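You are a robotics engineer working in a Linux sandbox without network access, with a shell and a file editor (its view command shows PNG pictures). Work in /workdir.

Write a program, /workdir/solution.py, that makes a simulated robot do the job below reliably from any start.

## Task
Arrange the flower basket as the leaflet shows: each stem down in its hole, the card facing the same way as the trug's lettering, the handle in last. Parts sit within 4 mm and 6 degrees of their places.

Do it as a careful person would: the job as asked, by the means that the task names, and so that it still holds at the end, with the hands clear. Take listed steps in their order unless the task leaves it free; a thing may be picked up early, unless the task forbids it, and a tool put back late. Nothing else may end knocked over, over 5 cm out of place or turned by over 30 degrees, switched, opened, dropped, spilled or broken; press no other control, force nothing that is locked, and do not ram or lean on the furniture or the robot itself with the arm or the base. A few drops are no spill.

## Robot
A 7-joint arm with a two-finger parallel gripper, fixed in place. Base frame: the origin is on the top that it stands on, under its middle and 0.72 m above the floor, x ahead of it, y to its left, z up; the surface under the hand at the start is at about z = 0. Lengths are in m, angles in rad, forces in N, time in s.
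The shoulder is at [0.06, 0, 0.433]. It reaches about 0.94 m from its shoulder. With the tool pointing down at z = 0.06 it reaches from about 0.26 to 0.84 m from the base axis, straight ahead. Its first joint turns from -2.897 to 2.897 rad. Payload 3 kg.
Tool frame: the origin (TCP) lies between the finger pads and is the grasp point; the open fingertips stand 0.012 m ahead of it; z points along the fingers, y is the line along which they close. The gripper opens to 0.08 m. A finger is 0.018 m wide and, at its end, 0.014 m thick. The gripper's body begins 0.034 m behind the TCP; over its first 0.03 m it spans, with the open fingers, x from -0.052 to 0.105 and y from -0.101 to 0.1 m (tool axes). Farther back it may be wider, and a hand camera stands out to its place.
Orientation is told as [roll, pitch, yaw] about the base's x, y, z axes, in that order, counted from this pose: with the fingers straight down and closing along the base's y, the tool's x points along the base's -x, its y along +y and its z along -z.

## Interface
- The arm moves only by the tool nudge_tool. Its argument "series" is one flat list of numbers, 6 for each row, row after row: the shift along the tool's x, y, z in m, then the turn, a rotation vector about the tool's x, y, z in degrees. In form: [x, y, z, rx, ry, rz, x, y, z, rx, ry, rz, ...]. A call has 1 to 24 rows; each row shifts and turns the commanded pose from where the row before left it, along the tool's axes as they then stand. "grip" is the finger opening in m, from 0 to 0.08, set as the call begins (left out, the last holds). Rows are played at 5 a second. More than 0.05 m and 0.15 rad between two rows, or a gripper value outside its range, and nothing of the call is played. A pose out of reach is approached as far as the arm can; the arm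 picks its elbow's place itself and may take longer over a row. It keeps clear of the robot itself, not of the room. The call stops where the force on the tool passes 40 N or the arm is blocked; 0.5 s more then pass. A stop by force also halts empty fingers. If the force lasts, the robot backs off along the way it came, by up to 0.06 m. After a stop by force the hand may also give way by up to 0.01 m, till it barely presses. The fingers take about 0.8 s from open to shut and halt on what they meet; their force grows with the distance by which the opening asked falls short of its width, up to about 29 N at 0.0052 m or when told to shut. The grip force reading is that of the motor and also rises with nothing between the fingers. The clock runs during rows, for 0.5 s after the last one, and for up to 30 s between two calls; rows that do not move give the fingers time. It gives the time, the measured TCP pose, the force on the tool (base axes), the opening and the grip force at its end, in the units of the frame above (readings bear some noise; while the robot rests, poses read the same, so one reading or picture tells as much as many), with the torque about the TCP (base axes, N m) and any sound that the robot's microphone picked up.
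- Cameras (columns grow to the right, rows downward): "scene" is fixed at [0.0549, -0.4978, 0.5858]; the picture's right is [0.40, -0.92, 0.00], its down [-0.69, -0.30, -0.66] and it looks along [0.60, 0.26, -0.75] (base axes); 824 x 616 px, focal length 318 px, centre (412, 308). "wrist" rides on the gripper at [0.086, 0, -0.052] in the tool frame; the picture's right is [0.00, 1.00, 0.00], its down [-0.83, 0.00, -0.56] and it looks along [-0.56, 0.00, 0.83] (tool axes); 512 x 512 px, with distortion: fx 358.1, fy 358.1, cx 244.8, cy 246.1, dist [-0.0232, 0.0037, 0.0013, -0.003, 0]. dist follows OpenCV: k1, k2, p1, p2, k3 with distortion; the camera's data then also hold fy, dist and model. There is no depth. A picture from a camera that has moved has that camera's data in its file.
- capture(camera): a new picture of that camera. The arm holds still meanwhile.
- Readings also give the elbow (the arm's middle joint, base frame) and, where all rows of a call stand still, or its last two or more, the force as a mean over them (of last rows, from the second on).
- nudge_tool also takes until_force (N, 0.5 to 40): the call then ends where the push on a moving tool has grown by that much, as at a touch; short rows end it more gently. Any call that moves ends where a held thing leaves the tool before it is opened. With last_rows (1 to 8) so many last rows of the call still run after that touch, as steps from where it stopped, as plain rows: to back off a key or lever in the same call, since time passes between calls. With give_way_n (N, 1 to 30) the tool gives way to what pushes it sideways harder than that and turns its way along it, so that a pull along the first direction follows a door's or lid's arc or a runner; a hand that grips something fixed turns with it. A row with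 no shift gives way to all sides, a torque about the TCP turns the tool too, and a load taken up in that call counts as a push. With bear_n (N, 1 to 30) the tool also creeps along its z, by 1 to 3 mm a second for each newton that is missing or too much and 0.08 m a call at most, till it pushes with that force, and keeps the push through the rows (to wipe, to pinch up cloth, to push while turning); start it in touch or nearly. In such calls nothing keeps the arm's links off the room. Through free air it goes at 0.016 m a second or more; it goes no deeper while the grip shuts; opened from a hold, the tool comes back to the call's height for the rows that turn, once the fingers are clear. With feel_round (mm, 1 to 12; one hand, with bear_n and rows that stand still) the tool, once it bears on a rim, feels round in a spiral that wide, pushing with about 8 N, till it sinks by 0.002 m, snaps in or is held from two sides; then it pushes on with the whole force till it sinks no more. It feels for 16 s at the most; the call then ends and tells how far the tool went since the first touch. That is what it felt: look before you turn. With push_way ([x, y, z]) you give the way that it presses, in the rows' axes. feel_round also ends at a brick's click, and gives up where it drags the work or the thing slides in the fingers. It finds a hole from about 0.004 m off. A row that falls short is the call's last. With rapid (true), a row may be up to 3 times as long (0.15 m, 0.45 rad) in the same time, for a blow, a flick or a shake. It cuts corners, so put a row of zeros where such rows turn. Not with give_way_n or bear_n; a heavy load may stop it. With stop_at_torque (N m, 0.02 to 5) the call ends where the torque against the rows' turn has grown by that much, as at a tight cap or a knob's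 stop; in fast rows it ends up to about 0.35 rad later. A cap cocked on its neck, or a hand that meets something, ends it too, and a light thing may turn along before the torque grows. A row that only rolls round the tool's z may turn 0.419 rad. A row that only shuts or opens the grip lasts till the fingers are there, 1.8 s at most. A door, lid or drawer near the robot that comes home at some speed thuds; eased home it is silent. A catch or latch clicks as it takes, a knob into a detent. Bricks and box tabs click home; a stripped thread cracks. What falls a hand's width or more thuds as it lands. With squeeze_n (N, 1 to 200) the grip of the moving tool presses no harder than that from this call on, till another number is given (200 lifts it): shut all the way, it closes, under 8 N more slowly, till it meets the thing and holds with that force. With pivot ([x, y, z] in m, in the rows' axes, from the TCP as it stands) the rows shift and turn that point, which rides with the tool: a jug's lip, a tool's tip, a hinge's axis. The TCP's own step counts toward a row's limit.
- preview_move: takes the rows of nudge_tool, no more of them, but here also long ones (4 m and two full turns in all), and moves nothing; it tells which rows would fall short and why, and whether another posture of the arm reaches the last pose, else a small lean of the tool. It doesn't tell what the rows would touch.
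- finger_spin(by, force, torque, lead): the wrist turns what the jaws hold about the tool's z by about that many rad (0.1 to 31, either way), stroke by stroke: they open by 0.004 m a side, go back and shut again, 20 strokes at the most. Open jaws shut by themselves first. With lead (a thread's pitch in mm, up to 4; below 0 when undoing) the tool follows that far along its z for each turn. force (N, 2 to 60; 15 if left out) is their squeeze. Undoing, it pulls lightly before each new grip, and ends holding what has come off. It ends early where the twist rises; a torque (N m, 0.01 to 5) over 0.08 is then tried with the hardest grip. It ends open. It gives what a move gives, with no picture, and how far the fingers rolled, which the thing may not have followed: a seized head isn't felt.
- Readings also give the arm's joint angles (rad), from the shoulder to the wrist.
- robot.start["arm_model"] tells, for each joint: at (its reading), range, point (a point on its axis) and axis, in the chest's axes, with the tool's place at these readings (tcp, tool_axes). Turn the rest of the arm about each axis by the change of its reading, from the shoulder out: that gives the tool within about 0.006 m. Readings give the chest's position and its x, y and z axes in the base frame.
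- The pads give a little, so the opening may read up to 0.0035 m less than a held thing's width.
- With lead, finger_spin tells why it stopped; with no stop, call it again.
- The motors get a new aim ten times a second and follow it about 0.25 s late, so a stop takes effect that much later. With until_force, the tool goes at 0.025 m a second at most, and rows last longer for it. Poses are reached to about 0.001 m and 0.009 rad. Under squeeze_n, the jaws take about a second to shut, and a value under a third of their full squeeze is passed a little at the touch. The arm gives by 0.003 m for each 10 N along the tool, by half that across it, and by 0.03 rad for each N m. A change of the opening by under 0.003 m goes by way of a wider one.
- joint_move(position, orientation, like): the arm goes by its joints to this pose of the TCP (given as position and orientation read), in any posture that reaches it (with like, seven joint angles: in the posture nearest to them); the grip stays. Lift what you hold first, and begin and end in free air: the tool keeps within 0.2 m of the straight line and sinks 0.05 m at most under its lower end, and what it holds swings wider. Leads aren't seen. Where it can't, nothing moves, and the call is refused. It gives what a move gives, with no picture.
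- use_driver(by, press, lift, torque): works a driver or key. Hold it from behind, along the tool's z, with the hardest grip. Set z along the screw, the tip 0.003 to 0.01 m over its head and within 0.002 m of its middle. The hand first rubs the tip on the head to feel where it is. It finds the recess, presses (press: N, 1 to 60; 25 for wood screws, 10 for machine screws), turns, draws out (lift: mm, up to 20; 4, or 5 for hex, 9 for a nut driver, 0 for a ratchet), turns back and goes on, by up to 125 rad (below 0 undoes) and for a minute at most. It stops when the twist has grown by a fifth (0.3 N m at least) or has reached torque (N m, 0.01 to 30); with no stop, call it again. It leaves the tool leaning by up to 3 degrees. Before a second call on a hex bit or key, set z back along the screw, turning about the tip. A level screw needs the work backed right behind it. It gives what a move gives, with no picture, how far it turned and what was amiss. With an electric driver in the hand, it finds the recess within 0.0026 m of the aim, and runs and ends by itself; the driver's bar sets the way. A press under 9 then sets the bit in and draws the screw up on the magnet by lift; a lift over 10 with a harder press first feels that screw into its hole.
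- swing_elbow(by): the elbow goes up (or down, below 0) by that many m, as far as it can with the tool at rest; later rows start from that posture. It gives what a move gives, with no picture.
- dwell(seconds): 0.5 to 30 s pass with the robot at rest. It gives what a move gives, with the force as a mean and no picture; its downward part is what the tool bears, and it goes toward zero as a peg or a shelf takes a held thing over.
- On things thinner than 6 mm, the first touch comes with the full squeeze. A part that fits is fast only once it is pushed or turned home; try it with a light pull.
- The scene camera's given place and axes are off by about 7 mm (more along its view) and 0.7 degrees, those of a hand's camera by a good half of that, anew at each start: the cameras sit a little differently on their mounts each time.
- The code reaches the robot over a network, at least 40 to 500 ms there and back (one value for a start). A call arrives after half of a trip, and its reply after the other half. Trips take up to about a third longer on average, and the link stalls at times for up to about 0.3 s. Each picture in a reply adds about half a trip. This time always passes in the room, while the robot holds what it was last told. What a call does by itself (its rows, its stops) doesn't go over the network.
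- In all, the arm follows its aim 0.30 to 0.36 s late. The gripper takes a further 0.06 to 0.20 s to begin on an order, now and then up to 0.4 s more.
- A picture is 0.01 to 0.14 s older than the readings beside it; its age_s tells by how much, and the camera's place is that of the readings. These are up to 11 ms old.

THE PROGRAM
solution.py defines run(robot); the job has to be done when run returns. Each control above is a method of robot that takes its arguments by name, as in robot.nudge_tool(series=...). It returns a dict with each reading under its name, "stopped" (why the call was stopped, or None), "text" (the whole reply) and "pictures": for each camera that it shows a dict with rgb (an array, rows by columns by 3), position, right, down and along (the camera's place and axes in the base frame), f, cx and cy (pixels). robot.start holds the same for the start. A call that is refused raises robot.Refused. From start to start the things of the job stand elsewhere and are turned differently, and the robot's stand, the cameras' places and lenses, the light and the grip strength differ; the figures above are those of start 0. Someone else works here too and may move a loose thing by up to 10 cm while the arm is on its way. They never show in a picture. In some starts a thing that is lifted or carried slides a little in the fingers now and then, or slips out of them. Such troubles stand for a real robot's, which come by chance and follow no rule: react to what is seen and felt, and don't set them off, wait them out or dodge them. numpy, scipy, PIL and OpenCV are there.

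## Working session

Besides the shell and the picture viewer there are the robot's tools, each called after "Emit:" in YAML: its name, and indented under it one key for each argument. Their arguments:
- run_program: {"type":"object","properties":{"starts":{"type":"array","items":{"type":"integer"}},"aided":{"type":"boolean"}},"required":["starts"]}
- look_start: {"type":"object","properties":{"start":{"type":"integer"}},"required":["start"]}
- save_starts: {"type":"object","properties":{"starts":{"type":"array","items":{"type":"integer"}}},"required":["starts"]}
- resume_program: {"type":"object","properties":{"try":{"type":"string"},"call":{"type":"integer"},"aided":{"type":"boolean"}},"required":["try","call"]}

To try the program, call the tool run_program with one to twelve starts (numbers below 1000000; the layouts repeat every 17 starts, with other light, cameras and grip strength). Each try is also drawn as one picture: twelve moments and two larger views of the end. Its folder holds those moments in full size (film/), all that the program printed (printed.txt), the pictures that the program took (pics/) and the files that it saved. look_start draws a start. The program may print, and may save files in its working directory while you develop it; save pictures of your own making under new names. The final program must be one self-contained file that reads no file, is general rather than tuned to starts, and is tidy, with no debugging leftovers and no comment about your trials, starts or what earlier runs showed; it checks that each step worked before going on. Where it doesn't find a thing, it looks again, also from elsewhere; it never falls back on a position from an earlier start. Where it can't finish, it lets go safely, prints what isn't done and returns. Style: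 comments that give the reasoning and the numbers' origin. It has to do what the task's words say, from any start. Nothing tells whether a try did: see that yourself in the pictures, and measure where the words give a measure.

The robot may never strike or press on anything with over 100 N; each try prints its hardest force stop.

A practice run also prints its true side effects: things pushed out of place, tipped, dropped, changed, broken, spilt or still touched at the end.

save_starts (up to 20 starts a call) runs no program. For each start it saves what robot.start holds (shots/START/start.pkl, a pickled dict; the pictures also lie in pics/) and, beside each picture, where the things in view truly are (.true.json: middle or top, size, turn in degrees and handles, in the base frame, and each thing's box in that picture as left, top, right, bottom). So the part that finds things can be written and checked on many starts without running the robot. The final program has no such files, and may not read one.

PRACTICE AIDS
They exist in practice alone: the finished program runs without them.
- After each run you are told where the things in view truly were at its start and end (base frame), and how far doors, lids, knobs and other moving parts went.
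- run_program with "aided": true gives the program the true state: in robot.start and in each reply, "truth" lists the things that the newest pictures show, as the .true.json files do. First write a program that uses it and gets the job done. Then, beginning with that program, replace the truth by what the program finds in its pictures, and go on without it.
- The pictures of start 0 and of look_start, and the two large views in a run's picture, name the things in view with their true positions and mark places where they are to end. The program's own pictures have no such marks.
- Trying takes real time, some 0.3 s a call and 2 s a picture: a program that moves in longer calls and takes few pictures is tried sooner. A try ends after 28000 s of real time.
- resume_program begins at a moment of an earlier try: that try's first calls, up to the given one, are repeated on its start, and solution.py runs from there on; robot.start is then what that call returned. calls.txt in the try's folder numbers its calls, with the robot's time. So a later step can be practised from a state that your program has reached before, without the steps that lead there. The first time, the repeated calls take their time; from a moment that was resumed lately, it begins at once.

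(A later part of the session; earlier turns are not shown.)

View /workdir/tmp/v1.png

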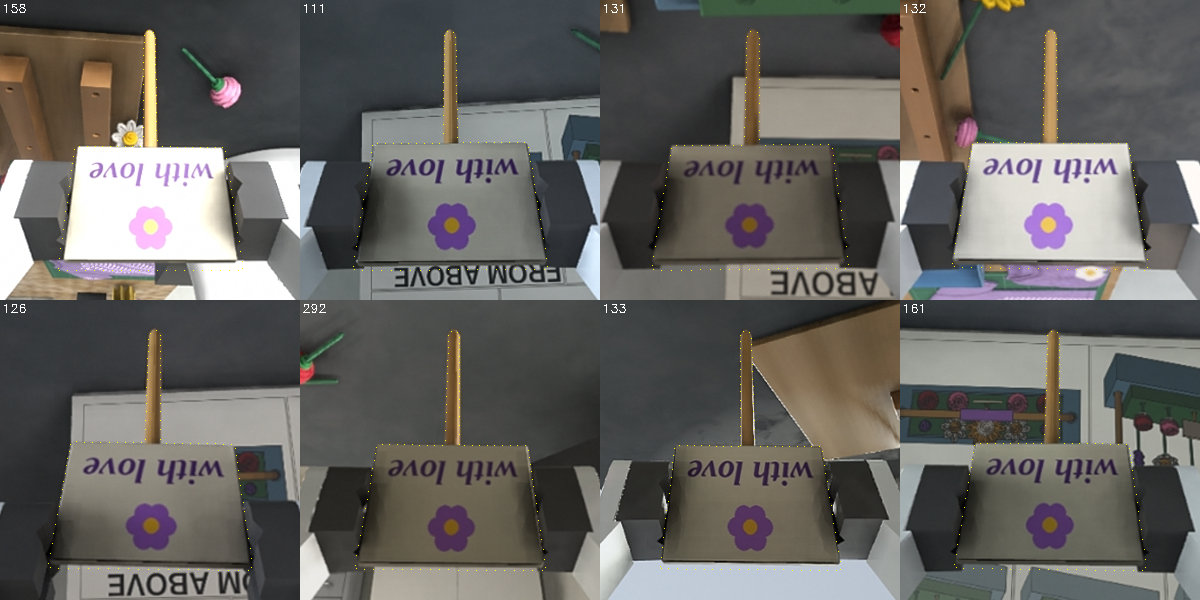

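```bash
cd /workdir && wc -l parts/*.py && cat dev/mk.sh && cat dev/x_run.py && cat dev/x_exp.py
```

```text
    14 parts/00_head.py
   116 parts/10_geometry.py
   159 parts/20_clearance.py
   436 parts/30_arm.py
   123 parts/40_picture.py
    44 parts/50_table.py
    53 parts/60_look.py
   223 parts/65_things.py
   132 parts/70_fit.py
   172 parts/72_search.py
    47 parts/75_room.py
   406 parts/80_world.py
   100 parts/82_basket.py
   318 parts/85_plan.py
   122 parts/88_gauge.py
   243 parts/90_hand.py
   218 parts/95_job.py
    13 parts/99_run.py
  2939 total
#!/bin/bash
# usage: mk.sh [extra files]  -> solution.py from parts + extras
cd /workdir; cat parts/*.py "$@" > solution.py; python3 -c "import ast;ast.parse(open('solution.py').read())" && wc -l solution.py

def nm(h):
    H=h.tool; lean=np.degrees(np.arccos(np.clip(-H[2,2],-1,1)))*(1 if H[2,0]<1e-6 else -1)
    return ('rim' if abs(H[2,1])>0.95 else '%d'%round(lean))+'/w%.0f/z%.0f/o%.0f%s'%(1000*h.width,1000*h.point[2],1000*h.opening,'R'*h.rough)
def _key(start): return '%.4f %.4f %.3f'%(start['position'][0],start['position'][1],start['pictures']['wrist']['f'])
def run(robot):
    robot=_Spy(robot); job=Job(robot); world=job.world
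    try:
        C=_pickle.loads(_CACHE).get(_key(robot.start)) if '_CACHE' in globals() else None
        if C:
            K={k.name:k for k in (*PARTS,TRUG,RACK,BOARD,LEAFLET)}
            world.things=[Thing(K[n],np.array(f)) for n,f in C['things']]; world.walls=Shape([(np.array(a),np.array(b)) for a,b in C['walls']]); world.unseen=0.08
            job.eyes.wrist.error=np.array(C['error']); job.eyes.wrist.balance=np.array(C['balance'])
        else:
            world.survey(); _dump(world,'world.pkl')
        for t in world.things: note('START',t)
        job.build()
    except Exception as e: note(_tb.format_exc()); print('EXC',repr(e)[:100])
    try: job.finish()
    except Exception as e: note(_tb.format_exc()); print('EXC2',repr(e)[:100])
    for t in world.things: note('FINAL',t)
    note('cpu',_time.process_time())
    print('undone',len(job.basket.undone()) if world.all_of(TRUG) else 12,'cpu %.0f'%_time.process_time(),'calls',_S['calls'])
    _dump(world,'end.pkl')

_build=Job.build
def _build2(self):
    w,arm,hand=self.world,self.arm,self.hand; rng=np.random.default_rng(int(1e6*abs(arm.tool[0,3]))%1000)
    Job.save_hemmed_in=lambda s:None
    _gr=gauge_rigid; globals()['gauge_rigid']=lambda th,*a:(th.frame,True)
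    keep=HOLDS[HANDLE]
    for rolls,lean in (((0,),-33),((45,-45),-33),((45,-45),-15),((45,-45),0)):
        HOLDS[HANDLE]=[hold_at((0,0,BAR_Z),2*WRAP,0.04,0,lean,r) for r in rolls]
        try:
            th=w.one(HANDLE); plan=self.transfer(th,STEPS[-1]); note('EXP handle',rolls,lean,plan and plan[0])
            if plan:
                hand.pick(th,*plan[1:]); hand.set_in(self.basket,IN_BLOCK[HANDLE])
        except Mishap as m:
            note('MISHAP',m)
            for p in m.places: w.review(p)
            break
    HOLDS[HANDLE]=keep; globals()['gauge_rigid']=_gr
    _adv=Job.advance
    def adv(s,slot):
        if STEPS.index(slot)>1: raise Trouble('exp end')
        return _adv(s,slot)
    Job.advance=adv
    _sh=Hand._show; todo=[0]
    def sh(s,move):
        r=_sh(s,move)
        if todo[0] and w.held.kind is CARD:
            if rng.random()<0.4: s._go(move.joints,move.stops)
            todo[0]=0; note('EXP DROP',carry(inverse(w.one(TRUG).frame),arm.tool[:3,3])); arm.grip(0.06); arm.grip(0); s.keep()
        return r
    Hand._show=sh
    todo[0]=1
    try: _build(self)
    except Trouble as t: note('EXP RESULT',t); print(t)
Job.build=_build2
```

```bash
cd /workdir && cat parts/95_job.py parts/99_run.py
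```

```text
# ---------------------------------------------------------------------------------------------
# The job: which part goes next, and what has to be moved first.
# ---------------------------------------------------------------------------------------------

EASY = 2.2  # a transfer that costs more is so awkward that laying the part down anew is safer
TRIES = 10  # for each of the leaflet's places
DROP = 0.008  # where the fingers would touch the table first, they let go of a flower this high


def resting(kind, yaw):
    """How a part comes to rest on the table, with its head or its middle over the origin."""
    if kind in FLOWERS:
        return lying(kind, np.zeros(3), yaw, tip_floor=None if kind in ROSES else 0)
    on_back = pose((0, -kind.anchor[1][2], WRAP if kind is HANDLE else STEM), spin((-np.pi / 2, 0, 0)))
    return flat_pose(0, 0, yaw) @ (np.eye(4) if kind is BRICK else on_back)


def usual_hold(kind):
    """The hold that a part at rest on the table is best taken with."""
    if kind in FLOWERS:
        return hold_at(np.mean(kind.drum[:2]) * UP, 0, 2 * kind.drum[2] + 0.016, 0, lean=45)
    return {BRICK: HOLDS[BRICK][0], CARD: OVER_FLAT_CARD[0], HANDLE: hold_at(BAR_Z * UP, 0, 0.04, 0, roll=90)}[kind]


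class Job:
    def __init__(self, robot):
        self.arm = Arm(robot)
        self.eyes = Eyes(robot, self.arm)
        self.world = World(self.arm, self.eyes)
        self.basket, self.hand = Basket(self.world), Hand(self.arm, self.eyes, self.world)
        self.laid = Counter()  # how often each part has been laid down anew
        self.lost = Counter()  # how often the part for each slot has had to be searched for
        self.failed = []       # the tool's poses in the picks that went wrong

    # -- Choosing ------------------------------------------------------------------------------

    def grips(self, thing, rough):
        """The grips of a thing. One failure may be chance; with more, grips like it cost much more."""
        pairs = grips(thing, rough)
        tools, counts = np.reshape([tool for _, tool in pairs], (-1, 4, 4)), np.zeros(len(pairs))
        for failed in self.failed * bool(pairs):
            length, angle = gap_between(failed, tools)
            counts += (length < 0.03) & (angle < 0.3)
        return [(hold._replace(cost=hold.cost + 0.3 * count ** 2), tool) for (hold, tool), count in zip(pairs, counts)]

    def transfer(self, thing, slot, vary=False):
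        """The cost, the hold and the pick that bring a thing straight to a slot, or None."""
        obstacles, pairs = self.world.obstacles(thing), self.grips(thing, rough=False)
        if vary and pairs:
            pairs = varied(thing, pairs, obstacles)
        return pairs and best_transfer(self.arm, thing, pairs, *self.basket.goals(slot), obstacles,
                                       lambda hold: unseen_tip(hold) * (thing.kind in STEMS))

    def any_pick(self, thing, obstacles, to_lay=False):
        """A hold and a pick, however rough, that get a thing off its place, or None; if asked,
        one in which the hand stays over the table as it lays the thing down."""
        pairs = self.grips(thing, rough=True)
        if to_lay:
            frames = twins(thing.kind, shifted(resting(thing.kind, 0), (0.5, 0, DROP)))
            pairs = [(hold, tool) for hold, tool in pairs if workable(frames @ hold.tool, 0.001).any()]
        found = list(itertools.islice(picks(self.arm, thing, pairs, obstacles), 1)) if pairs else []
        if pairs and (not found or to_lay and found[0][1].cost > EASY):
            found += itertools.islice(picks(self.arm, thing, varied(thing, pairs, obstacles), obstacles), 1)
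        aside = [] if found or thing.upright else off_centre(pairs)
        if aside:
            found += itertools.islice(picks(self.arm, thing, varied(thing, aside, obstacles), obstacles), 1)
        return min(found, key=lambda each: each[1].cost, default=None)

    def resting_places(self, kind, avoid=()):
        """Frames in which a part can be laid on free table and be taken again with a good hold,
        and their costs. Only the table between the base and the things is sure to be there."""
        world, axes = self.world, self.world.one(LEAFLET).frame
        known = carry(inverse(axes), np.vstack([np.zeros(3)] + [thing.points for thing in world.things]))
        low, high = known.min(0)[:2] + 0.02, known.max(0)[:2] - 0.02
        spots = carry(axes, lattice(*(np.arange(a, b, 0.025) for a, b in zip(low, high)), 0))
        obstacles = Obstacles(world.obstacles().shapes + self.basket.to_come())
        around = Obstacles(obstacles.shapes[1:])  # all but the table
        spots = spots[(around.point_gap(spots + 0.01 * UP) > 0.035) & (np.abs(norm(spots) - 0.55) < 0.27)]
        balls = Thing(kind, np.eye(4)).balls(np.eye(4))[::3]
        usual, goals, goal_costs = usual_hold(kind), [], []
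        # Each a height, a slant and a cost: a flat thing may be let go aslant, with its tip on the table.
        releases = [(0.001, 0, 0), (DROP, 0, 1)] + [(0.001, 0.5, 2), (0.001, 1, 4)] * (kind in STANDS)
        # The hold decides which headings the arm can serve, so each heading offers its best places.
        for yaw in np.arange(12) * np.pi / 6:
            frames = shifted(resting(kind, yaw), spots)
            tips = carry(inverse(axes), frames[:, :3, 3])[:, :2]
            frames = frames[((tips > low) & (tips < high)).all(1)]
            tools, free = frames @ usual.tool, around.load_gap(frames, balls)
            gaps = np.minimum(*(around.hand_gap(backed(tools, by), hand_boxes(usual.opening)) for by in (0, BACK_OFF)))
            costs = np.where((free > 0.015) & (gaps > 0.008), 15 * (0.06 - free) + 20 * np.maximum(0.03 - gaps, 0), np.inf)
            for place in avoid:
                costs += 10 * np.maximum(0.3 - norm((frames[:, :3, 3] - place)[:, :2]), 0)
            own = cheapest(costs)[:75:3]
            costs = costs[own] + (self.arm.reachable(tools[own], obstacles, effort=0)[1] if len(own) else 0)
            for best, (height, slant, extra) in itertools.product(cheapest(costs)[:4], releases):
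                goals += list(twins(kind, shifted(frames[own[best]], height * UP) @ pose(rotation=spin((slant, 0, 0)))))
                goal_costs += [costs[best] + extra] * (len(goals) - len(goal_costs))
        return np.reshape(goals, (-1, 4, 4)), np.array(goal_costs)

    # -- Doing ---------------------------------------------------------------------------------

    @contextlib.contextmanager
    def holding(self, thing, hold, move):
        """Picks a thing up; the pick counts as failed unless all that follows it goes well."""
        self.failed.append(move.stops[1])
        self.hand.pick(thing, hold, move)
        yield
        self.failed.pop()

    def lay_anew(self, thing, avoid=(), depth=0):
        """Moves a part to free table, and before it a flower that is in its way; tells whether it could."""
        found = self.any_pick(thing, self.world.obstacles(thing), to_lay=True)
        if found:
            note("LAY ANEW", thing, nm(found[0]), found[1].cost)
            with self.holding(thing, *found):
                self.hand.put_down(*self.resting_places(thing.kind, avoid))
            self.laid[thing] += 1
            return True
        return depth < 2 and self.make_way(thing, avoid, depth)

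    def make_way(self, thing, avoid=(), depth=0):
        """Moves the nearest flower without which a thing can be picked up; tells whether it could."""
        near = sorted((other for other in self.basket.loose(*FLOWERS)
                       if other is not thing and norm(other.middle - thing.middle) < 0.3),
                      key=lambda other: norm(other.middle - thing.middle))
        for group in [[other] for other in near[:4]] + [near]:
            if group and self.any_pick(thing, self.world.obstacles(thing, *group)):
                return any(self.lay_anew(other, (*avoid, thing.middle), depth + 1) for other in group)
        return False

    def save_hemmed_in(self):
        """Moves the flowers that the growing basket would put out of reach."""
        world, basket = self.world, self.basket
        for thing in basket.loose(*FLOWERS):
            if not self.laid[thing] and Obstacles([world.one(TRUG).shape()]).point_gap(thing.points).min() < 0.2:
                last = [slot for slot in STEPS if slot.kind is thing.kind][-1]
                now = world.obstacles(thing)
                if not self.any_pick(thing, Obstacles(now.shapes + basket.to_come(last))) and self.any_pick(thing, now):
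                    self.lay_anew(thing)

    def advance(self, slot):
        """Fills a slot, or does one thing that brings that nearer."""
        world, loose = self.world, self.basket.loose(slot.kind)
        if not loose:
            self.lost[slot] += 1
            if self.lost[slot] > 2:
                raise Trouble(f"no {slot.kind.name} can be found")
            raise Mishap(f"no {slot.kind.name} was found", world.one(TRUG).anchor)
        # A fallen card or handle may have to be stood up first.
        goals = [slot] + STANDS.get(slot.kind, []) * (not loose[0].upright)
        for goal, vary in itertools.product(goals, (False, True)):
            plans = [(*plan, thing) for thing in loose for plan in [self.transfer(thing, goal, vary)] if plan]
            cost, hold, pick, thing = min(plans, key=lambda plan: plan[0], default=(np.inf, None, None, None))
            note("PLAN", goal.name, cost, thing, hold and nm(hold))
            awkward = cost > EASY if slot.kind in FLOWERS else goal is goals[-1] and vary and not plans
            if awkward and not (thing and self.laid[thing]) \
                    and any(self.lay_anew(each) for each in sorted(loose, key=self.laid.__getitem__)):
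                return
            if plans:
                with self.holding(thing, hold, pick):
                    self.hand.set_in(self.basket, goal)
                return self.basket.inspect(thing)
        if not any(self.make_way(thing) for thing in loose):
            raise Mishap(f"the {slot.kind.name} is out of the hand's reach", loose[0].anchor)

    def empty_hand(self):
        """Puts back what a mishap has left in the hand: standing if it can, else on the table."""
        self.hand.keep()
        thing = self.world.held
        for stand in STANDS.get(thing and thing.kind, [])[::-1]:
            try:
                return self.hand.set_in(self.basket, stand)
            except Mishap:
                if not self.world.held:
                    raise
        if self.world.held:
            back, (goals, costs) = twins(thing.kind, thing.frame), self.resting_places(thing.kind)
            self.hand.put_down(np.concatenate([goals, back]), np.append(costs, [10] * len(back)))

    def build(self):
        """Takes the leaflet's steps in their order; a part that has come out again goes back first."""
        tries, checked, places, begun = Counter(), None, (), False
        while True:
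            try:
                for place in places:
                    self.world.review(place)
                places, undone = (), self.basket.undone()
                tries[tuple(undone[:1])] += 1
                if max(tries.values()) > TRIES:
                    raise Trouble("a step failed too often")
                self.empty_hand()
                if not begun:
                    self.save_hemmed_in()
                    begun = True
                # The whole basket is checked before the handle closes it, and again at the end.
                if len(undone) < 2 and checked != undone:
                    checked = undone
                    self.basket.inspect(*[self.basket.filling(each) for each in STEPS if each not in undone])
                elif undone:
                    self.advance(undone[0])
                else:
                    return
            except Mishap as mishap:
                print(f"Trying again: {mishap}.")
                note("MISHAP", mishap)
                places = mishap.places

    def finish(self):
        """Leaves the hand empty and clear of everything."""
        for _ in range(2):
            with contextlib.suppress(Mishap, Trouble):
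                self.empty_hand()
        if self.world.held:  # with no better place for it, it goes down till it touches
            self.arm.shift(-self.arm.lowest(self.arm.aim) * UP, step=0.005, until_force=TOUCH)
            self.hand.let_go(self.arm.tool @ inverse(self.hand.grasp))
        self.arm.withdraw(self.world.obstacles(), 0.25)


def run(robot):
    job = Job(robot)
    try:
        job.world.survey()
        job.build()
    except (Trouble, robot.Refused) as trouble:
        print(f"Giving up: {trouble}.")
    finally:
        job.finish()
    undone = job.basket.undone() if job.world.all_of(TRUG) else STEPS
    print("Not done: " + "; ".join(slot.name for slot in undone) if undone else "The basket is arranged.")
```

```bash
cd /workdir && cp -r parts tmp/parts_028 && dev/mk.sh dev/x_log.py dev/x_run.py
```

```text
3013 solution.py
```

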